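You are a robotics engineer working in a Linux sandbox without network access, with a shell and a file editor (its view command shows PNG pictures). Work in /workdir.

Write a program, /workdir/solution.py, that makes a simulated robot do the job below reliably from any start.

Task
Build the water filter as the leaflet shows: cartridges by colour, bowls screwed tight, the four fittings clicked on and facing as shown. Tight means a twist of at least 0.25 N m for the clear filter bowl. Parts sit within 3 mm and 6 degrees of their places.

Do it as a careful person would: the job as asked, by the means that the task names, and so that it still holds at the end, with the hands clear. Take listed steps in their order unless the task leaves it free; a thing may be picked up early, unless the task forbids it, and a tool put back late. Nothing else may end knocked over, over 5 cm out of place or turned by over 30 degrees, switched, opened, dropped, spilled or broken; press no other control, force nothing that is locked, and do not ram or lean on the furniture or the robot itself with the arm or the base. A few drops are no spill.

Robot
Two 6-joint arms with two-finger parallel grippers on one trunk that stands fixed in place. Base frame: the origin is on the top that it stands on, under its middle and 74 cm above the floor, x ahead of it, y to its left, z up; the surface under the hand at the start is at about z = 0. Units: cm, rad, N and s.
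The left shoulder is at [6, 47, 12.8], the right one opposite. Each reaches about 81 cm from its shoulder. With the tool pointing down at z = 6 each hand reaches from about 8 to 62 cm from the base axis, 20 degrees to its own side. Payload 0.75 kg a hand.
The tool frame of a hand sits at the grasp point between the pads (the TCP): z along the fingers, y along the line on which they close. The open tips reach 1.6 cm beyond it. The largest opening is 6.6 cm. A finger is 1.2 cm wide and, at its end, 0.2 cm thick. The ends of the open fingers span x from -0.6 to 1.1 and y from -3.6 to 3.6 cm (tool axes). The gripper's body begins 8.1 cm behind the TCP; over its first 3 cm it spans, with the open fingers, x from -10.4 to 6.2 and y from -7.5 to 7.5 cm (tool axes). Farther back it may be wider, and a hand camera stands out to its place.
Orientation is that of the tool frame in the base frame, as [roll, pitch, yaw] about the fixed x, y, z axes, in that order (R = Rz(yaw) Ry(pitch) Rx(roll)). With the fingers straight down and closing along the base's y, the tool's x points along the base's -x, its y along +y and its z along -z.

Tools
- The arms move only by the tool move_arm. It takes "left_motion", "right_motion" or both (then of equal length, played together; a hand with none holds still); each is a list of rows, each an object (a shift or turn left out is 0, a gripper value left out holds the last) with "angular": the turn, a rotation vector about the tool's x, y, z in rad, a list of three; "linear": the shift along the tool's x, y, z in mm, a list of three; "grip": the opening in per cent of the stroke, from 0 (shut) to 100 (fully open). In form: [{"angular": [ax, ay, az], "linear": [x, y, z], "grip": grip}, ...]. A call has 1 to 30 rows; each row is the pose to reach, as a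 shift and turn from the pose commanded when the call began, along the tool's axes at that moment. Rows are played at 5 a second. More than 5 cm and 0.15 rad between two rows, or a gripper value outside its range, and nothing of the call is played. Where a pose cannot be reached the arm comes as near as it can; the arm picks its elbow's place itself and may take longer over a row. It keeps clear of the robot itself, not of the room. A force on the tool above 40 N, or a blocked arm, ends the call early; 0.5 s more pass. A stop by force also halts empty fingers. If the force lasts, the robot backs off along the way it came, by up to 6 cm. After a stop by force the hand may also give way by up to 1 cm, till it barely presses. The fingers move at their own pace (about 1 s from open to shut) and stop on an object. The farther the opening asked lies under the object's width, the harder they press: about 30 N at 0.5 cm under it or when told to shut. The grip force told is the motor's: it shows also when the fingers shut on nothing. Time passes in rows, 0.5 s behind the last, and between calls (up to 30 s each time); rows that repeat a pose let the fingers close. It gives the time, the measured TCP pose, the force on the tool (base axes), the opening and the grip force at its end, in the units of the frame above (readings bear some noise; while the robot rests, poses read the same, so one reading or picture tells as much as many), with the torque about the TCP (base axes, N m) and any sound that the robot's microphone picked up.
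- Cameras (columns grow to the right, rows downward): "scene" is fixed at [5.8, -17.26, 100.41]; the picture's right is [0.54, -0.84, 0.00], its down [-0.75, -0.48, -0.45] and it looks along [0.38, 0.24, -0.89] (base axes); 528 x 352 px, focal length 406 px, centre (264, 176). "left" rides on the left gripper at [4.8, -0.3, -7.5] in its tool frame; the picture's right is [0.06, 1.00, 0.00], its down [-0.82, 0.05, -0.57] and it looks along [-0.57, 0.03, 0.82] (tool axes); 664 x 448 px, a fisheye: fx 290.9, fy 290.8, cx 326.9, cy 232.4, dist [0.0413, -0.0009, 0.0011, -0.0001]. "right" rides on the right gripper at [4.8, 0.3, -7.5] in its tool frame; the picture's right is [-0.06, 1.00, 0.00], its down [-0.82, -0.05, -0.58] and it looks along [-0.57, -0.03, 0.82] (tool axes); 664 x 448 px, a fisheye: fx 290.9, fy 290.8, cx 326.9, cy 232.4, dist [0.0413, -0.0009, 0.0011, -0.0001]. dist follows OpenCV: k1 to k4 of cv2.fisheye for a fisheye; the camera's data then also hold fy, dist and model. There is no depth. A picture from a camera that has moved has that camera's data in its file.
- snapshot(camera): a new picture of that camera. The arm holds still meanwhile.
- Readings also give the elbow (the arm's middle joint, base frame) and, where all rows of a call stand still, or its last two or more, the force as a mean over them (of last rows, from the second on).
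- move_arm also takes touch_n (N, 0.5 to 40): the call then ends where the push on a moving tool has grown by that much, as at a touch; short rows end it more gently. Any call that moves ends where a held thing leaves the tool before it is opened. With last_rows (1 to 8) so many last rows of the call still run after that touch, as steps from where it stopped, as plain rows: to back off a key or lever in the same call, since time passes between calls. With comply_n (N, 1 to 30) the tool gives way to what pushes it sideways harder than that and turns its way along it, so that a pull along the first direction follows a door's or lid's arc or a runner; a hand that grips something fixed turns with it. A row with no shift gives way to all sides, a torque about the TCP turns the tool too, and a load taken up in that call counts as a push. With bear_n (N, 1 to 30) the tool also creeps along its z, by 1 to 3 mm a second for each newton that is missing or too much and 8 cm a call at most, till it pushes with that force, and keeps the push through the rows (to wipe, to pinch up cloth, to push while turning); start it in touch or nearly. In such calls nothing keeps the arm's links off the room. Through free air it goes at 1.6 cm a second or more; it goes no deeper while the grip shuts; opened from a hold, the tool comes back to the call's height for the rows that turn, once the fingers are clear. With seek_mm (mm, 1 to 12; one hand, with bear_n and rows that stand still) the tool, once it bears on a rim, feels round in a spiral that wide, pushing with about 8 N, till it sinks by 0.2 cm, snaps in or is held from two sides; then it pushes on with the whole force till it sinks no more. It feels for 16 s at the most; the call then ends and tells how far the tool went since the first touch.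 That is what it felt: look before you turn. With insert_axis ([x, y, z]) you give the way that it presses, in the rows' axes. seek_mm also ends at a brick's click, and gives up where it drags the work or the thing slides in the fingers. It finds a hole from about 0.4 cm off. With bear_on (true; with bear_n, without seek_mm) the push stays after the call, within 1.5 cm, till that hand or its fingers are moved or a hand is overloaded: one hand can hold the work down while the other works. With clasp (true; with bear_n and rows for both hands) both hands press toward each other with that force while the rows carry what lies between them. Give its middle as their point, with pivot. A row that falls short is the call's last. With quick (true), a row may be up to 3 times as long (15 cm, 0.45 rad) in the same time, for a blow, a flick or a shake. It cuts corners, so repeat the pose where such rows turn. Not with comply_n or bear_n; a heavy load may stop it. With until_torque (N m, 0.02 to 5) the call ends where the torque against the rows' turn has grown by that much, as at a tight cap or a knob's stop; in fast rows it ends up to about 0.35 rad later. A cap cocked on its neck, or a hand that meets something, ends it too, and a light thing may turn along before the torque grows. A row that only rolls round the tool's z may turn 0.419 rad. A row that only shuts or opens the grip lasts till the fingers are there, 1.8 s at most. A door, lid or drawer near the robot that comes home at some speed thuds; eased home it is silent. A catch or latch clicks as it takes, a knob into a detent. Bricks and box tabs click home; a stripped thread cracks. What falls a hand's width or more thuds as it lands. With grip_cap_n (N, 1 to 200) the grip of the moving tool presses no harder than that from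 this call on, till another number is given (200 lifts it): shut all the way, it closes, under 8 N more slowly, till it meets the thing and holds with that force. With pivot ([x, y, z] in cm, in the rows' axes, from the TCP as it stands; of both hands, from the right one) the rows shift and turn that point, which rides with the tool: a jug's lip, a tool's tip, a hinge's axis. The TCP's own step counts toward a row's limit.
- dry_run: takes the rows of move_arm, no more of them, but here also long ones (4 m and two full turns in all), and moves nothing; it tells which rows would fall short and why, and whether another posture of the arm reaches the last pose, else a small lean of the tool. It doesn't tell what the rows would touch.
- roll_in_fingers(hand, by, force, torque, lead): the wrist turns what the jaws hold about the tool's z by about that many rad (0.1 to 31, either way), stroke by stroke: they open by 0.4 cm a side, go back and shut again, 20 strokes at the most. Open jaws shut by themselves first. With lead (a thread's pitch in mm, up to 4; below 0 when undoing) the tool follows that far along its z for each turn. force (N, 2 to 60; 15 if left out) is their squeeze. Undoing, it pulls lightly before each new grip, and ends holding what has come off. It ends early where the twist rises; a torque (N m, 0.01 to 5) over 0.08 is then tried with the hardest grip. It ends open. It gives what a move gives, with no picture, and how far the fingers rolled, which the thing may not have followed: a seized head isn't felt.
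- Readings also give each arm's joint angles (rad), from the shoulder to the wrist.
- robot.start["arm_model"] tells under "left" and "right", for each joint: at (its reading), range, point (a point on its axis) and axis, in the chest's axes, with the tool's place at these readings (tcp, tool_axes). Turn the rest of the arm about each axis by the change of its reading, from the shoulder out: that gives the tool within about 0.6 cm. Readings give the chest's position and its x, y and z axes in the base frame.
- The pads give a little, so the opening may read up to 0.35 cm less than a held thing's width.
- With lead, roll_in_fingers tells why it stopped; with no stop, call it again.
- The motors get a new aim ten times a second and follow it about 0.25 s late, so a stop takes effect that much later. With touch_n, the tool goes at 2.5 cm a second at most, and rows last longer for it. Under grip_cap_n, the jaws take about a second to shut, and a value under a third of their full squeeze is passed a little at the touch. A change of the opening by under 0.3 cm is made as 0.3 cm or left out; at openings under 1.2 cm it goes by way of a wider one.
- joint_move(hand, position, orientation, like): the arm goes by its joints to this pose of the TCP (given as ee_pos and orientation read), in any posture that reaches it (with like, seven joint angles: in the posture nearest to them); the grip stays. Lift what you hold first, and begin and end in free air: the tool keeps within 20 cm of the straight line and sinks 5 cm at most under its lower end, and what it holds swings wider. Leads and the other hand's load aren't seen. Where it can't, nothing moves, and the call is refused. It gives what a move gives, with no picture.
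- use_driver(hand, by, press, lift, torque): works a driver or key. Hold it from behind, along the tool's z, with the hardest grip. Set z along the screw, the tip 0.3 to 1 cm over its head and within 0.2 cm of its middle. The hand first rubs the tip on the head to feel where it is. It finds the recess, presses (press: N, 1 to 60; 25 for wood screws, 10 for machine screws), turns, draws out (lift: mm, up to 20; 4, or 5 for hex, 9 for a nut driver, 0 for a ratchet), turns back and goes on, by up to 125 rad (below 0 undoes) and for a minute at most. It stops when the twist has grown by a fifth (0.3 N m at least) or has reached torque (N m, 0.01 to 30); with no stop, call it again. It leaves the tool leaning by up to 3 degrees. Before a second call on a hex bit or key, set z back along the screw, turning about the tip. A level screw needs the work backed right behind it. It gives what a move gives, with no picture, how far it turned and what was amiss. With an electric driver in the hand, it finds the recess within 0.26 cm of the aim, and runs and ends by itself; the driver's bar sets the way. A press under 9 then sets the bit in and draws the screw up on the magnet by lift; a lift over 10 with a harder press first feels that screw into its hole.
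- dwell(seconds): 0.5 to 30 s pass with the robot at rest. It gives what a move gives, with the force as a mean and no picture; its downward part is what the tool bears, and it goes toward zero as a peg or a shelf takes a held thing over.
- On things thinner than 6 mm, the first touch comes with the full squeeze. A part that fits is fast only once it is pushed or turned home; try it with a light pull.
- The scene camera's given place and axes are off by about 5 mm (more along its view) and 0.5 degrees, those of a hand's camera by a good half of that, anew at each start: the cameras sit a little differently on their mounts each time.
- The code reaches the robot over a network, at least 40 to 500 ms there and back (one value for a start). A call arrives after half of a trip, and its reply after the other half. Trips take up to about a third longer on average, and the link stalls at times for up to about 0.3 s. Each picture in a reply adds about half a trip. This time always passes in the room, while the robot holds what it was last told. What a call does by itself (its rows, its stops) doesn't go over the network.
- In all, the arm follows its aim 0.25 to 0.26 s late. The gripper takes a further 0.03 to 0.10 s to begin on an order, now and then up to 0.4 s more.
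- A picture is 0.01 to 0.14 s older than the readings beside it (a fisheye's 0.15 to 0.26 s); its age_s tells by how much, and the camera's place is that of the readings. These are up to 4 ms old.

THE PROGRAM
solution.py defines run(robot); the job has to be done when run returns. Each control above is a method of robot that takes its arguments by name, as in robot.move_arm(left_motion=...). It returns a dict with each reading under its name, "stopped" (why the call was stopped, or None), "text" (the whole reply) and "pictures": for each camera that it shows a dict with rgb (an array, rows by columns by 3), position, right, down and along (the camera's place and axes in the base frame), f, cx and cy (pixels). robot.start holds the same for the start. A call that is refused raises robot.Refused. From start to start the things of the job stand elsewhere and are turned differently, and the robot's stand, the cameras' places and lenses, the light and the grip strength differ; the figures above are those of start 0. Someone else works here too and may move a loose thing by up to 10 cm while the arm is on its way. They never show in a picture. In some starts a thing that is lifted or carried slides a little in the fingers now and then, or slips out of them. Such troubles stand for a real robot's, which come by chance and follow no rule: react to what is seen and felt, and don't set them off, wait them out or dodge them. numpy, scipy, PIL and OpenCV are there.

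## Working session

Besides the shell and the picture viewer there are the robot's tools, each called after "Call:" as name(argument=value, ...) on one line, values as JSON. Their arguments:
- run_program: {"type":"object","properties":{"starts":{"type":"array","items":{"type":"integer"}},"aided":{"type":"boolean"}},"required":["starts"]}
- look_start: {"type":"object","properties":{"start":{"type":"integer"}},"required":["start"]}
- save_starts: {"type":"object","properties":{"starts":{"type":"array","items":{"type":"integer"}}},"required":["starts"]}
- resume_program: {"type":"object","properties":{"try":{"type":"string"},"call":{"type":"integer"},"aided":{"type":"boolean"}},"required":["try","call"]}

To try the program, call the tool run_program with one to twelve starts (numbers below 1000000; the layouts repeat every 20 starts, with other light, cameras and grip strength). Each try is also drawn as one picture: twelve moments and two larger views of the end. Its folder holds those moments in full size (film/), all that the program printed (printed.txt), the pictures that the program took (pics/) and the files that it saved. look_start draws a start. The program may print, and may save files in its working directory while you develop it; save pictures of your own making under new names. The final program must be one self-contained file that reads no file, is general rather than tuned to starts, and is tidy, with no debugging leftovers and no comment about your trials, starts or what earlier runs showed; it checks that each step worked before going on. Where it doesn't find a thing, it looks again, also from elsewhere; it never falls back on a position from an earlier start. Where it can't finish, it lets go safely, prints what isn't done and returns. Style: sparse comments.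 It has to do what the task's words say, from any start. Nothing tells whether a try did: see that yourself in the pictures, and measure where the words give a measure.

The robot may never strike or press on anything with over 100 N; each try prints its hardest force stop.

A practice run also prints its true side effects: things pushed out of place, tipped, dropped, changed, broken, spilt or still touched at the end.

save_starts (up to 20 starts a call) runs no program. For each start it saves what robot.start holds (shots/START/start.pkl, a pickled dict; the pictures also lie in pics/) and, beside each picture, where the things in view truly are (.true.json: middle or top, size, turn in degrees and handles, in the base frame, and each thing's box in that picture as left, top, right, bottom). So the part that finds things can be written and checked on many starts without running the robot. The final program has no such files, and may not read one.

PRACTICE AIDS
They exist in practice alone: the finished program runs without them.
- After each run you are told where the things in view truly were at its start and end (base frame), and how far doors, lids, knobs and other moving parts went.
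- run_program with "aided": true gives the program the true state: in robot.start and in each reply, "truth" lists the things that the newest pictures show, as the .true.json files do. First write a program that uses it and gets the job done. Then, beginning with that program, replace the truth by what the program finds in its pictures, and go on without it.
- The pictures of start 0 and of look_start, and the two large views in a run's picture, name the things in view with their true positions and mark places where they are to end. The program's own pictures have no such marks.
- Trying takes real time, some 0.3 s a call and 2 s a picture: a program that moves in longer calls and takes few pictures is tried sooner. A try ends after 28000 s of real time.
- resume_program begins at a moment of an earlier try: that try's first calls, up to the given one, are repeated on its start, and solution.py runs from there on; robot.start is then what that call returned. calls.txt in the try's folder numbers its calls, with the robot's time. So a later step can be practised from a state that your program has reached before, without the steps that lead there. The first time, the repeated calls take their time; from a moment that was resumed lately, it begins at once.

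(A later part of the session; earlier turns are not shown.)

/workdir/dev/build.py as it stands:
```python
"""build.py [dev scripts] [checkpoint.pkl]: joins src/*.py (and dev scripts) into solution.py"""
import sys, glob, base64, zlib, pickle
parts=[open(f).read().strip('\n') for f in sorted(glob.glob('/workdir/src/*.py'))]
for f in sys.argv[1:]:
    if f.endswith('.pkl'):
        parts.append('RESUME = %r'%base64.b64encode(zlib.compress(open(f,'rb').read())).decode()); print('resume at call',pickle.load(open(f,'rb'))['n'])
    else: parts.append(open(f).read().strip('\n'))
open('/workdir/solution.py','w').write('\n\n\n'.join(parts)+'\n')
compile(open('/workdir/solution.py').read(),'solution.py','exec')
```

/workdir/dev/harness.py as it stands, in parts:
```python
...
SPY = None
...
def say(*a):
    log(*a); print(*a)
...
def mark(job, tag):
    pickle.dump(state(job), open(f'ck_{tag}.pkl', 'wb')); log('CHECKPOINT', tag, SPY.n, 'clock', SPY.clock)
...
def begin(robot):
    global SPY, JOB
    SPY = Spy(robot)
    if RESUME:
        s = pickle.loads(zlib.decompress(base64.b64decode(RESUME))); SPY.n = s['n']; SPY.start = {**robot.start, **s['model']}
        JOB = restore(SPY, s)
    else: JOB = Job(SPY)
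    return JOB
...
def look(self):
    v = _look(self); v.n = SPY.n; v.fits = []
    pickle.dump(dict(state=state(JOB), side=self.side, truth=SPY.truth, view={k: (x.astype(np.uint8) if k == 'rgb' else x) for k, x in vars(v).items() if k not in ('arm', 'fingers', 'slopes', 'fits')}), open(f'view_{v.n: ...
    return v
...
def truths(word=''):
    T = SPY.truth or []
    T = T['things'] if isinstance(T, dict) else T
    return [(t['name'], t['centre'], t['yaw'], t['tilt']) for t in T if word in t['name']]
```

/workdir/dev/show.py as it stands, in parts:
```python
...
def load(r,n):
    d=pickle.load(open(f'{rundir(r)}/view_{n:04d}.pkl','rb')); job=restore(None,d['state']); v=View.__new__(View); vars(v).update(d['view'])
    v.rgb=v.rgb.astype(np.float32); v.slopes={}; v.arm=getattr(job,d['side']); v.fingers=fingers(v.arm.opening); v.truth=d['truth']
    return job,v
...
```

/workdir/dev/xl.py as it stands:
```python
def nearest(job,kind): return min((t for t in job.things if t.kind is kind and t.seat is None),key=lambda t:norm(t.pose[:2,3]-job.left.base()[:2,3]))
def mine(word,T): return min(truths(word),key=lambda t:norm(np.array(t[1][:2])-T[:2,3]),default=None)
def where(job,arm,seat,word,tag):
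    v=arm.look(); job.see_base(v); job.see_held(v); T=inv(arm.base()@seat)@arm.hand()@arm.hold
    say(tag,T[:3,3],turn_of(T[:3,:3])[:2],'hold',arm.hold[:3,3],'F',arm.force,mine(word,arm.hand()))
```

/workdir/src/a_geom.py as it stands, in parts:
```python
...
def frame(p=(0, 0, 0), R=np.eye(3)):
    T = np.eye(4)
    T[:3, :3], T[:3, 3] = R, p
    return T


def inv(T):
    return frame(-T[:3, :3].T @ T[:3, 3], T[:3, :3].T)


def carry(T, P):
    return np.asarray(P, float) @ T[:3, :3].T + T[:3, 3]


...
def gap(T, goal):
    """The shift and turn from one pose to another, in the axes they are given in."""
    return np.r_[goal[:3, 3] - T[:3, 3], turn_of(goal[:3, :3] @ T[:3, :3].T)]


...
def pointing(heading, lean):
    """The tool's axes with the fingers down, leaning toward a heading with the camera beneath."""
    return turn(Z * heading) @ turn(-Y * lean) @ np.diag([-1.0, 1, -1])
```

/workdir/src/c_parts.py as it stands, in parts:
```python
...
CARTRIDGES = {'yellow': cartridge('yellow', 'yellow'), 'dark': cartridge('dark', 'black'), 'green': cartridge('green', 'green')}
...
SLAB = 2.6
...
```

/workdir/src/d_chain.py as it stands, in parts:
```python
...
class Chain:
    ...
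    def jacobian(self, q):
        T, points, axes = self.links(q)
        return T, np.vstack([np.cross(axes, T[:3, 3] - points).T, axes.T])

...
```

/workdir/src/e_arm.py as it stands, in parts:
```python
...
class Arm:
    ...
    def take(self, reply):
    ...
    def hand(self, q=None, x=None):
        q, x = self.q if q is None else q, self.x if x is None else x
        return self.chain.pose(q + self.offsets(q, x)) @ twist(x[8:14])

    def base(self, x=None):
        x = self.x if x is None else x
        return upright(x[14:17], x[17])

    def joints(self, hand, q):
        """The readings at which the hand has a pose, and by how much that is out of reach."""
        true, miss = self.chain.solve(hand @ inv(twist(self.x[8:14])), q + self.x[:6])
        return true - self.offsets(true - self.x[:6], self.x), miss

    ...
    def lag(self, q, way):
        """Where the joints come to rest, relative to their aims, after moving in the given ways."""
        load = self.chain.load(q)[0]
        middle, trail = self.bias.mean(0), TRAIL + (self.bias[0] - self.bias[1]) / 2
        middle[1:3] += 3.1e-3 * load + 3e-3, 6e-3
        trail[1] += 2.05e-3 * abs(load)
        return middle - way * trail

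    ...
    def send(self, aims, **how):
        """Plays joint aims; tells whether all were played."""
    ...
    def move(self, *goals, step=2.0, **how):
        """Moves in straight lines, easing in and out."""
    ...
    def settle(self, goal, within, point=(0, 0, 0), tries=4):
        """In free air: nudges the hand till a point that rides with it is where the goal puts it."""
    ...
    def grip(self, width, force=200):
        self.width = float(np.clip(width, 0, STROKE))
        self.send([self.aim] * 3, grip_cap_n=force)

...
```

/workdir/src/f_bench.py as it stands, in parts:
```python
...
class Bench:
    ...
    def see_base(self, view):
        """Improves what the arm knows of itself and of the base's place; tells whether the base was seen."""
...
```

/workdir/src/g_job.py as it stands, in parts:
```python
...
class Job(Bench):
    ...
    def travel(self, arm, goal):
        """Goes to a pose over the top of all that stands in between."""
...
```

Call:
resume_program(try="013_start0", call=141, aided=true)

```text
start 0: the program ran to its end; ended at 412 s after 86 calls; force stops 0; side effects: none; picture: runs/014_start0/film.png
truly, at the start (base frame, cm): water filter base middle [40.4, -2.5, 3.3], turned -89.0 degrees; red seal ring middle [26.7, 30.7, 2.0], turned -89.0 degrees; yellow filter cartridge middle [43.3, 23.6, 4.9], turned -89.0 degrees; blue end plug middle [35.2, 30.9, 2.3], turned -89.0 degrees; red seal ring middle [26.8, 23.2, 2.0], turned -89.0 degrees; black filter cartridge middle [43.2, 31.1, 4.9], turned -89.0 degrees; blue end plug middle [35.3, 23.4, 2.3], turned -89.0 degrees; red seal ring middle [27.0, 15.7, 2.0], turned -89.0 degrees; green filter cartridge middle [43.5, 16.1, 4.9], turned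 -89.0 degrees; blue end plug middle [35.5, 15.9, 2.3], turned -89.0 degrees; clear filter bowl middle [43.8, -22.4, 5.8], turned -89.0 degrees; clear filter bowl middle [44.1, -32.4, 5.8], turned -89.0 degrees; clear filter bowl middle [35.1, -36.1, 5.8], turned -89.0 degrees; grey inlet elbow middle [27.2, 6.0, 2.6], turned -89.0 degrees; filter gauge middle [27.4, -3.8, 3.7], turned -89.0 degrees; red filter lever middle [27.7, -12.3, 2.5], turned -89.0 degrees
truly, at the end (base frame, cm): water filter base middle [40.4, -2.5, 3.3], turned -89.0 degrees; red seal ring middle [42.6, 6.2, 3.8], turned -87.0 degrees; yellow filter cartridge middle [42.7, 6.1, 8.4], turned -109.0 degrees; blue end plug middle [35.2, 30.9, 2.3], turned -89.0 degrees; red seal ring middle [42.8, -2.4, 3.8], turned -132.0 degrees; black filter cartridge middle [43.1, -2.7, 8.4], turned -125.0 degrees; blue end plug middle [35.3, 23.4, 2.3], turned -89.0 degrees; red seal ring middle [43.0, -11.0, 3.8], turned -146.0 degrees; green filter cartridge middle [43.1, -11.2, 8.3], turned -139.0 degrees; blue end plug middle [35.5, 15.9, 2.3], turned -89.0 degrees; clear filter bowl middle [43.8, -22.4, 5.8], turned -89.0 degrees; clear filter bowl middle [44.1, -32.4, 5.8], turned -89.0 degrees; clear filter bowl middle [35.1, -36.1, 5.8], turned -89.0 degrees; grey inlet elbow middle [27.2, 6.0, 2.6], turned -89.0 degrees; filter gauge middle [27.4, -3.8, 3.7], turned -89.0 degrees; red filter lever middle [27.7, -12.3, 2.5], turned -89.0 degrees
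plan 55 0.980489865316519 -49.01951013468348
hold [ 4.96 -0.    3.88] 3.54
over [ 0.03 -0.01  2.4 ] [-0.  0.] hold [ 4.97 -0.    3.86] F [ 0.6 -1.5 -1.4] ('green filter cartridge', [43.1, -11.1, 9.9], -139.0, 1)
1.0 [-0.06  0.03  1.1 ] [0.01 0.02] hold [5.04 0.   3.77] F [-1.8  3.   6. ] ('green filter cartridge', [43.0, -11.1, 8.6], -139.0, 2)
-0.3 [-0.05  0.03  0.83] [0.03 0.06] hold [5.27 0.03 3.34] F [ 2.7 -6.8  9.2] ('green filter cartridge', [43.1, -11.2, 8.3], -139.0, 4)
after [-0.07  0.04  0.82] 0.9428571428571428 ('green filter cartridge', [43.1, -11.2, 8.3], -139.0, 4) [('water filter base', [40.4, -2.5, 3.3], -89.0, 0)]
plan 35 0.9990993048633442 -34.00090069513666
hold [3.79 0.02 5.31] 3.54
over [-0.08 -0.01  2.15] [0. 0.] hold [3.8  0.02 5.31] F [ 3.8 -8.1  0.3] ('black filter cartridge', [42.8, -2.5, 9.6], -124.0, 0)
1.0 [0.01 0.04 1.15] [0.   0.01] hold [3.87 0.02 5.26] F [-0.1 -1.8  7.1] ('black filter cartridge', [42.9, -2.4, 8.6], -124.0, 1)
-0.3 [-0.04  0.03  0.95] [0.04 0.1 ] hold [4.41 0.07 4.74] F [ 6.  -7.1 13.8] ('black filter cartridge', [43.1, -2.7, 8.4], -125.0, 6)
after [ 0.03 -0.02  0.92] 0.8444444444444444 ('black filter cartridge', [43.1, -2.7, 8.4], -125.0, 6) [('water filter base', [40.4, -2.5, 3.3], -89.0, 0)]
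plan 15 1.0023106595417315 -18.99768934045827
hold [ 2.06 -0.01  6.3 ] 3.52
over [0.04 0.01 2.44] [ 0. -0.] hold [ 2.08 -0.01  6.29] F [-2.3  2.2 -2.9] ('yellow filter cartridge', [42.7, 6.2, 9.9], -109.0, 0)
1.0 [-0.05 -0.02  1.03] [0.01 0.05] hold [2.35 0.01 6.2 ] F [ 3.6 -5.6 10. ] ('yellow filter cartridge', [42.8, 6.1, 8.5], -109.0, 3)
-0.3 [-0.05 -0.01  0.95] [-0.    0.03] hold [2.64 0.05 6.08] F [ 9.1 -8.2  6.2] ('yellow filter cartridge', [42.7, 6.1, 8.4], -109.0, 2)
after [ 0.06 -0.05  0.9 ] 0.8594594594594595 ('yellow filter cartridge', [42.7, 6.1, 8.4], -109.0, 2) [('water filter base', [40.4, -2.5, 3.3], -89.0, 0)]
```

```bash
cd /workdir; grep -v 'settle' runs/014_start0/log.txt | cut -c1-170 | sed -n 1,60p; python3 dev/show.py 14 -s 0.5 -c 5
```

```text
plan 55 0.980489865316519 -49.01951013468348
  # 142 move_arm 6  [43.05, 5.76, 12.81] F [-3.7, 4.1, -1.5] T [-0.02, -0.09, 0.02] o 5.57 0.0  
  # 143 move_arm 17  [42.73, 14.74, 11.31] F [-0.6, -0.2, -1.5] T [-0.12, 0.06, -0.2] o 5.57 0.1  
  # 144 snapshot left 1
      fit 144 base 0.99 28 |x|=0.9 
      fit 144 green cartridge 0.86 155 |x|=0.8 [-0.22  0.16  0.51  0.46  0.4   0.  ]
  # 145 joint_move 0 {'hand': 'left'} [42.46, 15.24, 11.64] F [5.9, -7.8, -2.9] T [-0.12, 0.14, -0.06] o 5.57 0.1  
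  # 146 joint_move 0 {'hand': 'left'} [42.36, 15.22, 11.67] F [-0.5, -1.0, -1.8] T [0.11, -0.12, 0.12] o 5.57 0.1  
  # 147 move_arm 9  [42.25, 15.26, 7.5] F [0.0, -1.1, -3.5] T [0.05, -0.11, 0.08] o 5.57 0.0  
  # 148 snapshot left 2
      fit 148 base 0.72 28 |x|=0.7 
      fit 148 green cartridge 0.92 213 |x|=0.9 [ 0.18  0.01 -0.1   0.08 -0.85  0.  ]
  # 149 joint_move 0 {'hand': 'left'} [42.46, 15.13, 8.05] F [0.3, 1.4, -6.2] T [-0.14, 0.13, -0.28] o 5.57 0.1  
  # 150 joint_move 0 {'hand': 'left'} [42.46, 15.12, 8.07] F [-0.3, -0.4, -1.4] T [0.05, -0.11, 0.01] o 5.57 0.1  
  # 151 joint_move 0 {'hand': 'left'} [42.35, 15.08, 7.3] F [1.1, -0.4, 3.1] T [0.16, -0.09, 0.25] o 5.57 0.0  
  # 152 joint_move 0 {'hand': 'left'} [42.28, 15.09, 7.25] F [-0.6, -0.3, -1.4] T [0.06, -0.09, -0.03] o 5.57 0.0  
  # 153 move_arm 3 {'grip_cap_n': 20} [42.3, 15.07, 7.28] F [-1.8, 1.6, -0.8] T [-0.16, 0.18, -0.17] o 3.54 17.3  
  # 154 move_arm 7  [42.33, 15.09, 9.74] F [-0.5, 0.1, -2.4] T [0.16, -0.13, 0.19] o 3.54 17.9  
  # 155 snapshot left 3
      fit 155 green cartridge 0.55 118 |x|=0.6 [-0.49 -0.23 -0.25  0.13 -0.1  -0.18]
hold [ 4.96 -0.    3.88] 3.54
  # 156 move_arm 8  [42.45, 15.13, 17.33] F [2.1, -3.0, 0.6] T [0.04, 0.11, 0.04] o 3.54 17.8  
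  # 157 move_arm 23  [41.91, -11.47, 12.8] F [-1.5, 4.2, -2.5] T [-0.27, -0.07, -0.1] o 3.54 17.2  
  # 158 snapshot left 4
      fit 158 base 0.95 16 |x|=0.4 
      fit 158 green cartridge 0.71 149 |x|=0.1 [ 0.01  0.01 -0.01  0.01  0.05  0.02]
   off [ 0.13 -0.11 -0.15] [-18.43  -8.78   0.86]
  # 159 joint_move 0 {'hand': 'left'} [41.99, -11.32, 12.28] F [8.4, -16.4, -2.7] T [0.25, 0.14, 0.13] o 3.54 17.3  
  # 160 joint_move 0 {'hand': 'left'} [41.94, -11.47, 12.59] F [1.1, -1.2, -7.1] T [0.03, -0.03, -0.01] o 3.54 17.0  
  # 161 joint_move 0 {'hand': 'left'} [41.98, -11.47, 12.69] F [0.6, -1.5, -1.4] T [-0.17, -0.1, -0.11] o 3.54 17.4  
  # 162 snapshot left 5
      fit 162 base 0.90 15 |x|=0.6 
      fit 162 green cartridge 0.72 150 |x|=0.0 [-0.    0.02  0.01  0.04  0.    0.  ]
over [ 0.03 -0.01  2.4 ] [-0.  0.] hold [ 4.97 -0.    3.86] F [ 0.6 -1.5 -1.4] ('green filter cartridge', [43.1, -11.1, 9.9], -139.0, 1)
  # 163 move_arm 7  [41.93, -11.51, 11.34] F [-1.8, 3.0, 6.0] T [0.36, 0.16, 0.19] o 3.54 17.4  
  # 164 snapshot left 6
      fit 164 base 0.90 47 |x|=0.5 
      fit 164 green cartridge 0.58 118 |x|=0.3 [-0.04 -0.    0.05 -0.05  0.27 -0.01]
1.0 [-0.06  0.03  1.1 ] [0.01 0.02] hold [5.04 0.   3.77] F [-1.8  3.   6. ] ('green filter cartridge', [43.0, -11.1, 8.6], -139.0, 2)
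  # 165 move_arm 7  [41.95, -11.7, 10.94] F [2.7, -6.8, 9.2] T [0.21, 0.09, 0.2] o 3.54 17.6  
  # 166 snapshot left 7
      fit 166 base 0.91 50 |x|=0.8 
      fit 166 green cartridge 0.65 134 |x|=1.2 [-0.34 -0.03  0.1  -0.17  1.17  0.06]
-0.3 [-0.05  0.03  0.83] [0.03 0.06] hold [5.27 0.03 3.34] F [ 2.7 -6.8  9.2] ('green filter cartridge', [43.1, -11.2, 8.3], -139.0, 4)
  # 167 move_arm 2  [41.91, -11.7, 10.94] F [5.8, -13.7, 0.1] T [0.21, 0.14, 0.22] o 3.54 17.4  
  # 168 move_arm 3 {'grip_cap_n': 200} [41.81, -11.58, 10.66] F [3.7, -10.2, -1.1] T [0.26, 0.07, 0.15] o 5.24 0.1  
  # 169 move_arm 10  [41.92, -11.41, 14.98] F [5.4, -9.6, 0.1] T [0.04, 0.14, 0.01] o 5.24 0.0  
  # 170 snapshot left 8
      fit 170 base 0.00 0 |x|=0.0 
      fit 170 green cartridge 0.94 165 |x|=5.3 [-0.38  0.22  4.11  2.81  1.8   0.  ]
after [-0.07  0.04  0.82] 0.9428571428571428 ('green filter cartridge', [43.1, -11.2, 8.3], -139.0, 4) [('water filter base', [40.4, -2.5, 3.3], -89.0, 0)]
CHECKPOINT cart2 170 clock 311.8
plan 35 0.9990993048633442 -34.00090069513666
  # 171 move_arm 30  [42.93, 30.39, 11.73] F [0.5, -0.6, 5.7] T [0.19, 0.17, 0.21] o 5.24 0.0  
  # 172 move_arm 3  [42.86, 30.42, 11.65] F [-2.3, 2.8, -4.5] T [-0.16, -0.18, -0.14] o 5.24 0.1  
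  # 173 snapshot left 9
      fit 173 base 1.00 8 |x|=0.5 
      fit 173 black cartridge 0.84 172 |x|=0.6 [-0.12 -0.03  0.55  0.01  0.03  0.  ]
  # 174 joint_move 0 {'hand': 'left'} [42.88, 30.36, 12.08] F [1.6, 0.2, -6.3] T [-0.18, -0.18, -0.15] o 5.24 0.0  
  # 175 joint_move 0 {'hand': 'left'} [42.87, 30.35, 12.1] F [0.2, 0.1, -3.2] T [-0.19, -0.19, -0.17] o 5.24 0.0  
```

View /workdir/v/a.png

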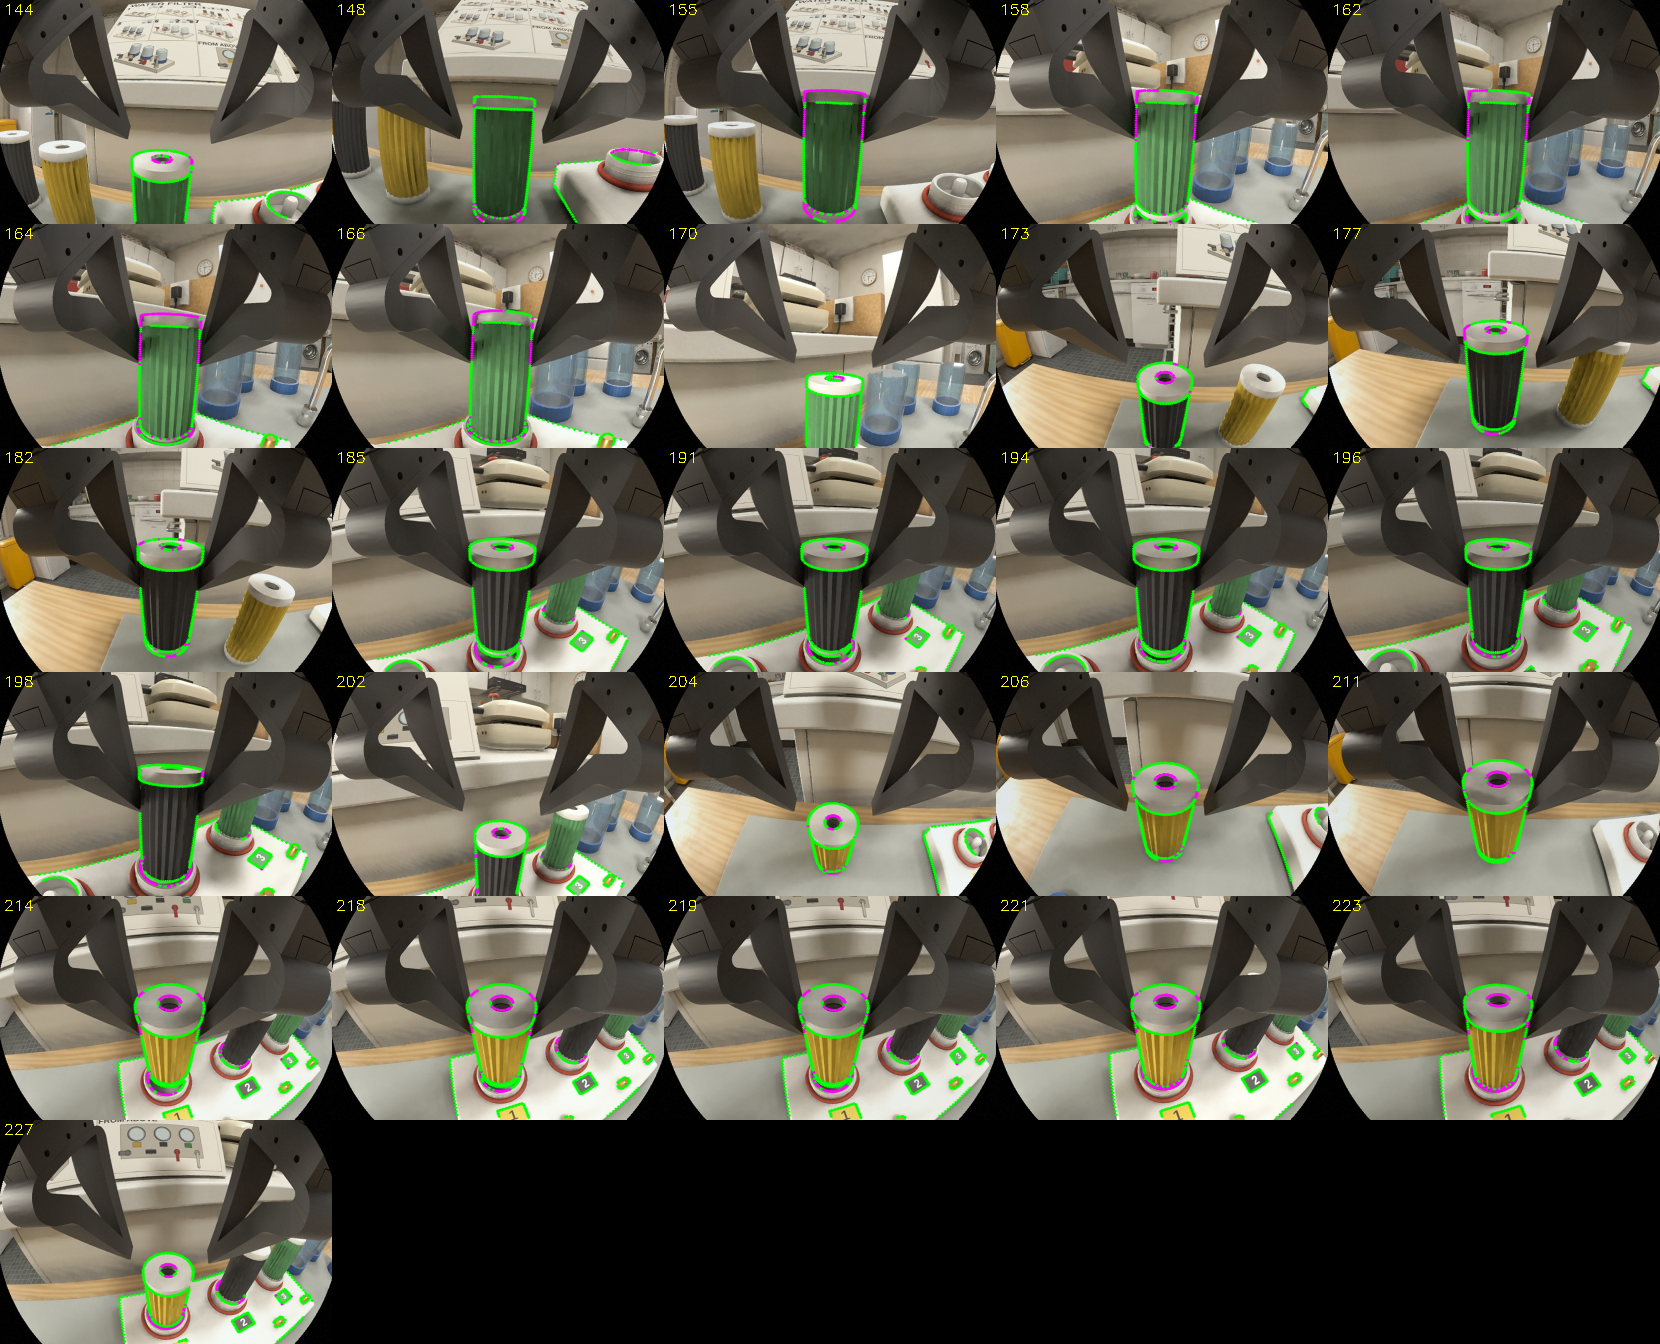

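View /workdir/runs/014_start0/film.png

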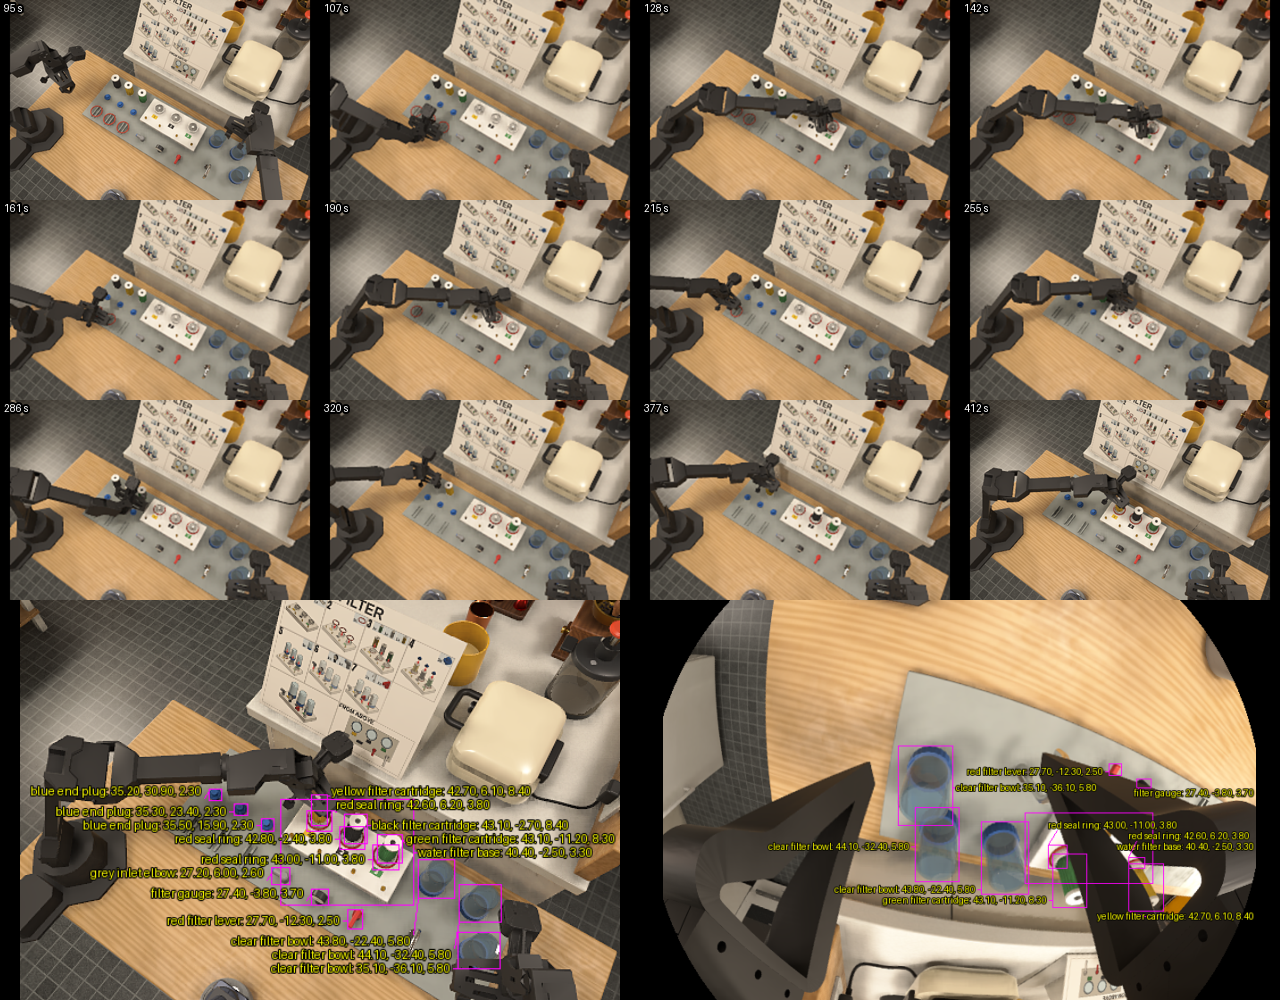

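```bash
cd /workdir; ls -la v | head -60; python3 dev/show.py 14 144 148 -s 2.4 -c 2 -p --crop 150 0 560 170
```

```text
total 16760
drwxr-xr-x 2 agent agent    4096 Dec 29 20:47 .
drwxr-xr-x 9 agent agent    4096 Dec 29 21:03 ..
-rw-r--r-- 1 agent agent 2748619 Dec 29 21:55 a.png
-rw-r--r-- 1 agent agent 3077681 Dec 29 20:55 b.png
-rw-r--r-- 1 agent agent 3492528 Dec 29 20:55 c.png
-rw-r--r-- 1 agent agent  973718 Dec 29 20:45 leaf.png
-rw-r--r-- 1 agent agent 2173694 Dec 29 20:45 scenes0.png
-rw-r--r-- 1 agent agent 2054240 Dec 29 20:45 scenes12.png
-rw-r--r-- 1 agent agent  684989 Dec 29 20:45 scenes18.png
-rw-r--r-- 1 agent agent 1930902 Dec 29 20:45 scenes6.png
```

View /workdir/v/a.png

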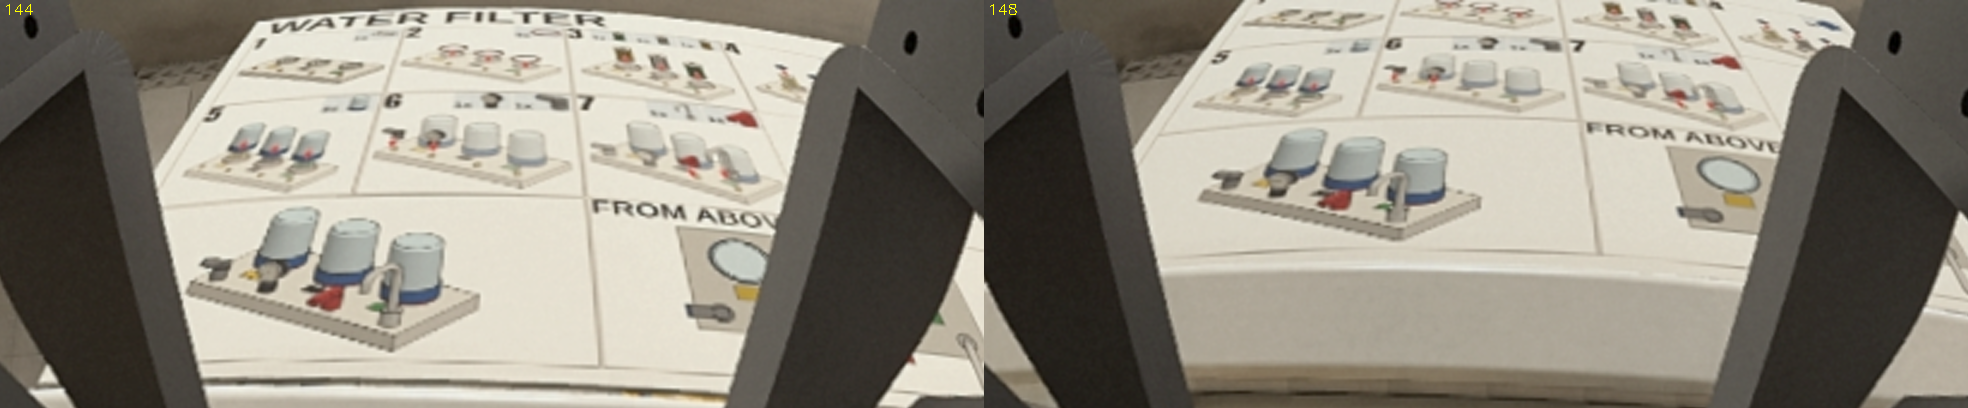

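```bash
cd /workdir; cp runs/014_start0/ck_cart0.pkl /tmp/ck14.pkl; cat > dev/x2.py <<'E'
def run(robot):
    job = begin(robot); arm=job.left; L=[]
    def rec(tag): L.append((tag,arm.aim,arm.q,arm.force,arm.torque,SPY.clock))
    for k,head,lean in ((0,-15,10),(1,-40,30),(2,-52,48)):
        kind=list(CARTRIDGES.values())[k]; t=next(t for t in job.things if t.kind is kind); seat=t.seat
        R=pointing(np.radians(head),np.radians(lean)); arm.width=2.2
        def at(h): return frame(carry(arm.base()@seat,h*Z)-R@[0.75,0,1.55],R)
        job.travel(arm,at(11)); v=arm.look(); job.see_base(v); arm.settle(at(9.3),0.06,(0.7,0,1.55)); rec((k,'free'))
        q0=arm.q; way=np.sign(arm.joints(at(7),q0)[0]-q0)*[0,1,1,0,1,0]
        for h in (8.6,8.2,7.8,7.4,7.0,6.6,6.2,5.8,5.4,5.0):
            q=arm.joints(at(h),q0)[0]; arm.send([q-arm.lag(q,way)]*4); rec((k,h))
            v=arm.look(); say(k,h,carry(inv(arm.base()@seat)@arm.hand(),[0.75,0,1.55]),arm.force,arm.torque,arm.reply['stopped'],mine('cartridge',arm.hand())[1:])
            if arm.force[2]>30: break
        arm.move(at(11)); v=arm.look(); say('after',mine('cartridge',arm.hand())[1:],truths('base'))
    pickle.dump(L,open('L.pkl','wb')); mark(job,'pressed')
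E
python3 dev/build.py dev/harness.py dev/xl.py dev/x2.py /tmp/ck14.pkl
```

```text
resume at call 227
```

Call:
resume_program(try="014_start0", call=227, aided=true)

```text
start 0: the program ran to its end; ended at 506 s after 78 calls; force stops 0; side effects: none; picture: runs/015_start0/film.png
truly, at the start (base frame, cm): water filter base middle [40.4, -2.5, 3.3], turned -89.0 degrees; red seal ring middle [26.7, 30.7, 2.0], turned -89.0 degrees; yellow filter cartridge middle [43.3, 23.6, 4.9], turned -89.0 degrees; blue end plug middle [35.2, 30.9, 2.3], turned -89.0 degrees; red seal ring middle [26.8, 23.2, 2.0], turned -89.0 degrees; black filter cartridge middle [43.2, 31.1, 4.9], turned -89.0 degrees; blue end plug middle [35.3, 23.4, 2.3], turned -89.0 degrees; red seal ring middle [27.0, 15.7, 2.0], turned -89.0 degrees; green filter cartridge middle [43.5, 16.1, 4.9], turned -89.0 degrees; blue end plug middle [35.5, 15.9, 2.3], turned -89.0 degrees; clear filter bowl middle [43.8, -22.4, 5.8], turned -89.0 degrees; clear filter bowl middle [44.1, -32.4, 5.8], turned -89.0 degrees; clear filter bowl middle [35.1, -36.1, 5.8], turned -89.0 degrees; grey inlet elbow middle [27.2, 6.0, 2.6], turned -89.0 degrees; filter gauge middle [27.4, -3.8, 3.7], turned -89.0 degrees; red filter lever middle [27.7, -12.3, 2.5], turned -89.0 degrees
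truly, at the end (base frame, cm): water filter base middle [40.4, -2.5, 3.3], turned -89.0 degrees; red seal ring middle [42.7, 6.2, 3.8], turned -87.0 degrees; yellow filter cartridge middle [42.6, 6.2, 7.5], turned -111.0 degrees; red seal ring middle [42.8, -2.4, 3.8], turned -133.0 degrees; black filter cartridge middle [43.1, -2.6, 8.2], turned -123.0 degrees; red seal ring middle [43.0, -11.0, 3.8], turned -146.0 degrees; green filter cartridge middle [43.0, -11.0, 7.5], turned -139.0 degrees; clear filter bowl middle [43.8, -22.4, 5.8], turned -89.0 degrees; clear filter bowl middle [44.1, -32.4, 5.8], turned -89.0 degrees; clear filter bowl middle [35.1, -36.1, 5.8], turned -89.0 degrees; grey inlet elbow middle [27.2, 6.0, 2.6], turned -89.0 degrees; filter gauge middle [27.4, -3.8, 3.7], turned -89.0 degrees; red filter lever middle [27.7, -12.3, 2.5], turned -89.0 degrees; filter spout middle [28.9, -24.2, 6.4], turned -89.0 degrees; pale parts board middle [35.9, -2.6, 1.1], turned -89.0 degrees; waffle iron middle [72.0, -21.6, 18.9], turned 180.0 degrees
 -109.0, 4)
0 5.8 [ 0.28 -0.05  8.17] [ 8.3 -7.6 12.5] [0.36 0.33 0.03] None ([42.8, 6.1, 7.9], -109.0, 4)
0 5.4 [ 0.3  -0.05  8.15] [ 7.4 -7.  14.2] [0.41 0.34 0.02] None ([42.8, 6.1, 7.8], -109.0, 4)
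0 5.0 [ 0.32 -0.14  7.8 ] [ 3.7 -2.2  7.9] [0.26 0.15 0.04] None ([42.6, 6.2, 7.5], -112.0, 1)
after ([42.6, 6.2, 7.5], -111.0, 0) [('water filter base', [40.4, -2.5, 3.3], -89.0, 0)]
1 8.6 [ 0.03 -0.06  8.75] [ 4.2 -7.1 11.6] [0.28 0.36 0.05] None ([43.1, -2.7, 8.3], -124.0, 7)
1 8.2 [ 0.07 -0.12  8.74] [ 3.8 -6.7 14. ] [0.3  0.31 0.04] None ([43.1, -2.7, 8.3], -124.0, 7)
1 7.8 [ 0.1  -0.15  8.75] [ 2.5 -4.9 15.3] [0.3  0.34 0.04] None ([43.1, -2.7, 8.3], -124.0, 7)
1 7.4 [ 0.09 -0.19  8.75] [ 2.8 -4.3 17.7] [0.43 0.16 0.1 ] None ([43.1, -2.7, 8.3], -124.0, 7)
1 7.0 [ 0.14 -0.18  8.73] [ 1.1 -3.8 19. ] [0.48 0.22 0.09] None ([43.1, -2.7, 8.3], -124.0, 7)
1 6.6 [ 0.15 -0.19  8.74] [ 0.6 -1.1 20. ] [0.47 0.28 0.1 ] None ([43.2, -2.7, 8.3], -124.0, 7)
1 6.2 [ 0.18 -0.25  8.73] [-0.4 -0.6 22.8] [0.53 0.3  0.19] None ([43.2, -2.7, 8.3], -124.0, 7)
1 5.8 [ 0.28 -0.31  8.71] [-1.2  0.  22.9] [0.44 0.29 0.16] None ([43.2, -2.7, 8.3], -124.0, 7)
1 5.4 [ 0.32 -0.41  8.67] [-1.5  0.1 25. ] [0.47 0.3  0.09] None ([43.2, -2.7, 8.3], -124.0, 7)
1 5.0 [ 0.35 -0.46  8.64] [ 0.4 -0.6 28.3] [0.53 0.36 0.12] None ([43.2, -2.7, 8.2], -124.0, 7)
after ([43.1, -2.6, 8.2], -123.0, 6) [('water filter base', [40.4, -2.5, 3.3], -89.0, 0)]
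2 8.6 [-0.05 -0.12  8.79] [-1.8  4.9  4. ] [-0.02  0.01  0.02] None ([43.1, -11.3, 8.3], -139.0, 4)
2 8.2 [ 0.03 -0.19  8.81] [-2.3  1.8  6.6] [0.26 0.18 0.03] None ([43.1, -11.3, 8.3], -139.0, 4)
2 7.8 [ 0.07 -0.3   8.77] [ 1.2 -2.8  9.1] [0.23 0.12 0.07] None ([43.1, -11.2, 8.3], -139.0, 4)
2 7.4 [ 0.12 -0.35  8.65] [ 3.9 -6.9 12.8] [0.23 0.15 0.07] None ([43.0, -11.1, 8.2], -139.0, 2)
2 7.0 [ 0.14 -0.3   8.36] [ 3.6 -7.9 12.3] [0.2  0.14 0.08] None ([43.0, -11.1, 7.9], -139.0, 1)
2 6.6 [ 0.19 -0.33  8.32] [ 2.6 -4.5 12.3] [0.19 0.18 0.05] None ([43.1, -11.1, 7.8], -139.0, 2)
2 6.2 [ 0.21 -0.38  8.14] [ 3.7 -5.3 12.6] [0.21 0.18 0.09] None ([43.1, -11.1, 7.7], -139.0, 2)
2 5.8 [ 0.25 -0.41  7.99] [ 2.6 -5.1 14.4] [0.17 0.1  0.12] None ([43.0, -11.1, 7.5], -139.0, 1)
2 5.4 [ 0.33 -0.5   7.96] [ 3.8 -6.9 16.2] [0.22 0.08 0.09] None ([43.0, -11.0, 7.5], -139.0, 0)
2 5.0 [ 0.35 -0.55  7.98] [ 5.9 -9.6 18.1] [0.19 0.1  0.13] None ([43.0, -11.0, 7.5], -139.0, 0)
after ([43.0, -11.0, 7.5], -139.0, 0) [('water filter base', [40.4, -2.5, 3.3], -89.0, 0)]
```

```bash
cd /workdir
head -12 runs/015_start0/printed.txt | cut -c1-150; cat > /tmp/an2.py <<'E'
import sys; sys.path.insert(0,'dev')
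from show import *
job,v=load(10,74); C=job.left.chain
L=pickle.load(open('runs/015_start0/L.pkl','rb'))
np.set_printoptions(precision=1,suppress=True,linewidth=200,formatter={'float':lambda x:f'{x:6.2f}'})
for tag,aim,q,F,T,t in L:
    _,J=C.jacobian(q); tau=J[:3].T@F/100+J[3:].T@T
    print(f'{str(tag):12}',np.round((q-aim)*1e3).astype(int),'tau',tau,'load',C.load(q))
E
python3 /tmp/an2.py
```

```text
0 8.6 [0.08 0.05 8.75] [ 12.1 -14.5   2.2] [0.18 0.24 0.01] None ([42.7, 6.1, 8.4], -109.0, 2)
0 8.2 [0.06 0.04 8.73] [ 7.  -9.3  2.6] [ 0.12  0.19 -0.01] None ([42.7, 6.1, 8.4], -109.0, 2)
0 7.8 [0.07 0.05 8.72] [ 11.3 -13.5   6.5] [0.17 0.29 0.01] None ([42.7, 6.1, 8.4], -109.0, 2)
0 7.4 [ 0.13 -0.02  8.72] [  8.6 -10.8   8.3] [0.39 0.17 0.04] None ([42.8, 6.1, 8.4], -109.0, 2)
0 7.0 [ 0.2  -0.09  8.7 ] [ 5.8 -6.7  7.6] [ 0.33  0.16 -0.01] None ([42.8, 6.1, 8.4], -109.0, 3)
0 6.6 [ 0.3  -0.14  8.64] [  8.3 -10.   11.7] [ 0.37  0.29 -0.01] None ([42.8, 6.1, 8.3], -109.0, 4)
0 6.2 [ 0.29 -0.06  8.25] [ 9.5 -7.8 11.9] [0.37 0.27 0.01] None ([42.8, 6.1, 8.0], -109.0, 4)
0 5.8 [ 0.28 -0.05  8.17] [ 8.3 -7.6 12.5] [0.36 0.33 0.03] None ([42.8, 6.1, 7.9], -109.0, 4)
0 5.4 [ 0.3  -0.05  8.15] [ 7.4 -7.  14.2] [0.41 0.34 0.02] None ([42.8, 6.1, 7.8], -109.0, 4)
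0 5.0 [ 0.32 -0.14  7.8 ] [ 3.7 -2.2  7.9] [0.26 0.15 0.04] None ([42.6, 6.2, 7.5], -112.0, 1)
after ([42.6, 6.2, 7.5], -111.0, 0) [('water filter base', [40.4, -2.5, 3.3], -89.0, 0)]
1 8.6 [ 0.03 -0.06  8.75] [ 4.2 -7.1 11.6] [0.28 0.36 0.05] None ([43.1, -2.7, 8.3], -124.0, 7)
(0, 'free')  [ 0 28  7  0  1 -1] tau [ -0.68   2.34   3.24   0.07   1.74   0.03] load [  8.27   3.58]
(0, 8.6)     [-1 50 -7 -1 12 -2] tau [  0.33  -0.68  -4.19  -0.03  -3.50  -0.02] load [  8.25   3.58]
(0, 8.2)     [-1 40 -1 -1  8 -1] tau [  0.54  -1.07  -2.99   0.09  -2.17  -0.02] load [  8.22   3.59]
(0, 7.8)     [-1 33 -2 -1  9 -1] tau [  0.29  -3.05  -5.43  -0.10  -3.38  -0.01] load [  8.19   3.59]
(0, 7.4)     [ 0 29 -7 -3 10 -1] tau [  0.38  -4.01  -5.20  -0.31  -2.61  -0.04] load [  8.18   3.60]
(0, 7.0)     [ -1  26 -14  -2  13  -1] tau [  0.08  -3.75  -4.03  -0.33  -1.68  -0.07] load [  8.17   3.60]
(0, 6.6)     [ -1  21 -16  -2  12  -2] tau [  0.27  -5.88  -6.18  -0.34  -2.55  -0.07] load [  8.16   3.61]
(0, 6.2)     [-2 15 -6 -3  6 -4] tau [ -1.06  -6.05  -6.13  -0.80  -2.37  -0.05] load [  8.14   3.60]
(0, 5.8)     [-2  9 -6 -4  6 -3] tau [ -0.66  -6.37  -6.15  -0.61  -2.20  -0.03] load [  8.12   3.61]
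(0, 5.4)     [-2  2 -5 -3  7 -4] tau [ -0.49  -7.28  -6.49  -0.62  -2.05  -0.05] load [  8.10   3.61]
(0, 5.0)     [ -2   4 -11  -3  10   0] tau [ -0.76  -4.08  -3.29  -0.53  -0.82  -0.01] load [  8.12   3.61]
(1, 'free')  [ 0 29  8  2  0 -2] tau [  0.03   1.64   1.48   0.05   0.45  -0.04] load [  8.38   3.80]
(1, 8.6)     [ 1  2  2 -2  0 -2] tau [  0.43  -6.59  -5.86  -0.19  -2.14   0.05] load [  8.38   3.80]
(1, 8.2)     [ 1  0 -6 -2  5 -3] tau [  0.49  -8.10  -6.74  -0.30  -2.31   0.01] load [  8.38   3.80]
(1, 7.8)     [ 2 -5 -7 -7  6  1] tau [  0.49  -8.92  -6.81  -0.31  -2.06   0.02] load [  8.36   3.80]
(1, 7.4)     [  0 -13  -4  -2   0  -3] tau [  0.06 -10.40  -7.73  -0.67  -2.22  -0.04] load [  8.34   3.80]
(1, 7.0)     [  1 -19  -5  -4   1  -1] tau [  0.74 -11.15  -7.92  -0.51  -2.10  -0.05] load [  8.33   3.81]
(1, 6.6)     [  0 -25  -7  -1   2  -4] tau [ -0.00 -11.79  -7.80  -0.63  -1.74  -0.02] load [  8.31   3.81]
(1, 6.2)     [  0 -31  -9   1   4  -7] tau [  0.23 -13.47  -8.70  -0.62  -1.83   0.04] load [  8.30   3.81]
(1, 5.8)     [ -1 -35 -11   0   1  -5] tau [  0.44 -13.65  -8.66  -0.54  -1.81   0.05] load [  8.30   3.81]
(1, 5.4)     [ -1 -38 -15   0   0  -7] tau [  0.63 -14.95  -9.45  -0.59  -2.01  -0.02] load [  8.30   3.81]
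(1, 5.0)     [  0 -42 -18  -2   4  -8] tau [ -0.10 -16.90 -11.07  -0.86  -2.53   0.00] load [  8.30   3.81]
(2, 'free')  [ 1 31  9 -5  4  6] tau [ -0.13   2.13   2.89   0.06   1.35  -0.04] load [  8.90   3.94]
(2, 8.6)     [ 1  3  3  0 -4 -3] tau [ -0.73  -2.82  -0.87  -0.13   0.10   0.03] load [  8.92   3.94]
(2, 8.2)     [ 1  3 -8 -1  5  0] tau [  0.66  -4.23  -2.15   0.01  -0.35   0.00] load [  8.93   3.94]
(2, 7.8)     [  1   0 -12   3   1  -6] tau [  0.24  -5.92  -4.37  -0.16  -1.49   0.01] load [  8.93   3.94]
(2, 7.4)     [  1  -4 -10  -4  -6   1] tau [  0.14  -8.38  -6.91  -0.27  -2.64   0.02] load [  8.93   3.94]
(2, 7.0)     [ 0 -6 -9  1 -5 -5] tau [  0.67  -8.09  -6.87  -0.18  -2.71   0.04] load [  8.93   3.93]
(2, 6.6)     [ -1 -10 -10  -2  -6  -1] tau [  0.06  -8.12  -6.23  -0.21  -2.24   0.05] load [  8.92   3.93]
(2, 6.2)     [  0 -13 -10  -5  -7   3] tau [ -0.34  -8.31  -6.59  -0.27  -2.39   0.07] load [  8.92   3.93]
(2, 5.8)     [  0 -15 -12  -7  -8   8] tau [  0.20  -9.64  -7.34  -0.27  -2.67   0.05] load [  8.93   3.92]
(2, 5.4)     [  0 -18 -16  -8  -7   3] tau [  0.18 -10.84  -8.53  -0.38  -3.18  -0.00] load [  8.93   3.92]
(2, 5.0)     [  0 -23 -15  -8 -12   1] tau [ -0.11 -12.15 -10.06  -0.43  -3.86   0.05] load [  8.93   3.92]
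```

```bash
cd /workdir; cat > dev/x2.py <<'E'
def run(robot):
    job = begin(robot); arm=job.left; L=[]
    def rec(tag): L.append((tag,arm.aim,arm.q,arm.force,arm.torque,SPY.clock))
    for p,head,lean in (((-1.5,4.3),-20,3),((-1.5,4.3),-40,40),((-1.5,-4.3),0,25)):
        R=pointing(np.radians(head),np.radians(lean)); arm.width=0
        def at(h): return frame(carry(arm.base(),(*p,SLAB+h))-R@[0.75,0,1.55],R)
        job.travel(arm,at(0.5)); arm.take(SPY.dwell(seconds=15)); rec((lean,'free'))
        q0=arm.joints(at(0),arm.q)[0]; _,J=arm.chain.jacobian(q0); soft=J.T@[0,0,-1,0,0,0]/100/np.array([300,235,350,150,150,150])
        for F in (10,18,26):
            arm.send([q0-arm.lag(q0,0)+soft*F*s for s in (0.7,0.85,1,1)]); rec((lean,F)); arm.take(SPY.dwell(seconds=20)); rec((lean,F,'d'))
            say(lean,F,gap(at(0),arm.hand()),arm.force,arm.torque)
        arm.move(at(2))
    pickle.dump(L,open('L.pkl','wb'))
E
python3 dev/build.py dev/harness.py dev/xl.py dev/x2.py /tmp/ck6.pkl
```

```text
resume at call 41
```

Call:
resume_program(try="006_start0", call=41)

```text
start 0: the program ran to its end; ended at 380 s after 30 calls; force stops 0; side effects: none; picture: runs/016_start0/film.png
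truly, at the start (base frame, cm): water filter base middle [40.4, -2.5, 3.3], turned -89.0 degrees; red seal ring middle [26.7, 30.7, 2.0], turned -89.0 degrees; yellow filter cartridge middle [43.3, 23.6, 4.9], turned -89.0 degrees; blue end plug middle [35.2, 30.9, 2.3], turned -89.0 degrees; red seal ring middle [26.8, 23.2, 2.0], turned -89.0 degrees; black filter cartridge middle [43.2, 31.1, 4.9], turned -89.0 degrees; blue end plug middle [35.3, 23.4, 2.3], turned -89.0 degrees; red seal ring middle [27.0, 15.7, 2.0], turned -89.0 degrees; green filter cartridge middle [43.5, 16.1, 4.9], turned -89.0 degrees; blue end plug middle [35.5, 15.9, 2.3], turned -89.0 degrees; clear filter bowl middle [43.8, -22.4, 5.8], turned -89.0 degrees; clear filter bowl middle [44.1, -32.4, 5.8], turned -89.0 degrees; clear filter bowl middle [35.1, -36.1, 5.8], turned -89.0 degrees; grey inlet elbow middle [27.2, 6.0, 2.6], turned -89.0 degrees; filter gauge middle [27.4, -3.8, 3.7], turned -89.0 degrees; red filter lever middle [27.7, -12.3, 2.5], turned -89.0 degrees
truly, at the end (base frame, cm): water filter base middle [40.4, -2.5, 3.3], turned -89.0 degrees; red seal ring middle [26.7, 30.7, 2.0], turned -89.0 degrees; yellow filter cartridge middle [43.3, 23.6, 4.9], turned -89.0 degrees; blue end plug middle [35.2, 30.9, 2.3], turned -89.0 degrees; red seal ring middle [26.8, 23.2, 2.0], turned -89.0 degrees; black filter cartridge middle [43.2, 31.1, 4.9], turned -89.0 degrees; blue end plug middle [35.3, 23.4, 2.3], turned -89.0 degrees; red seal ring middle [27.0, 15.7, 2.0], turned -89.0 degrees; green filter cartridge middle [43.5, 16.1, 4.9], turned -89.0 degrees; blue end plug middle [35.5, 15.9, 2.3], turned -89.0 degrees; clear filter bowl middle [43.8,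 -22.4, 5.8], turned -89.0 degrees; clear filter bowl middle [44.1, -32.4, 5.8], turned -89.0 degrees; clear filter bowl middle [35.1, -36.1, 5.8], turned -89.0 degrees; grey inlet elbow middle [27.2, 6.0, 2.6], turned -89.0 degrees; filter gauge middle [27.4, -3.8, 3.7], turned -89.0 degrees; red filter lever middle [27.7, -12.3, 2.5], turned -89.0 degrees
3 10 [-0.04  0.24 -0.02  0.   -0.   -0.  ] [-0.9  1.   7.7] [ 0.06  0.13 -0.03]
3 18 [-0.03  0.23 -0.03  0.   -0.   -0.  ] [-0.8  1.1 16.1] [ 0.14  0.25 -0.02]
3 26 [-0.01  0.22 -0.05 -0.    0.   -0.  ] [-1.1  0.7 24.6] [0.26 0.31 0.03]
40 10 [ 0.17  0.11  0.12  0.   -0.    0.  ] [-0.4  1.3  8.8] [0.07 0.03 0.03]
40 18 [ 0.17  0.11  0.11  0.   -0.01  0.  ] [-2.6  2.2 16.9] [0.01 0.   0.01]
40 26 [ 0.13  0.13  0.1   0.   -0.01 -0.  ] [ 3.5 -3.9 21.7] [-0.08 -0.15  0.05]
25 10 [-0.09 -0.14  0.1  -0.    0.   -0.  ] [-1.3  2.8  7.1] [-0.06  0.02 -0.02]
25 18 [-0.11 -0.12  0.09 -0.    0.    0.  ] [-0.6  1.9 13.4] [-0.11  0.    0.  ]
25 26 [-0.1  -0.13  0.08  0.   -0.   -0.  ] [-2.9  3.1 21.9] [-0.11  0.14 -0.02]
```

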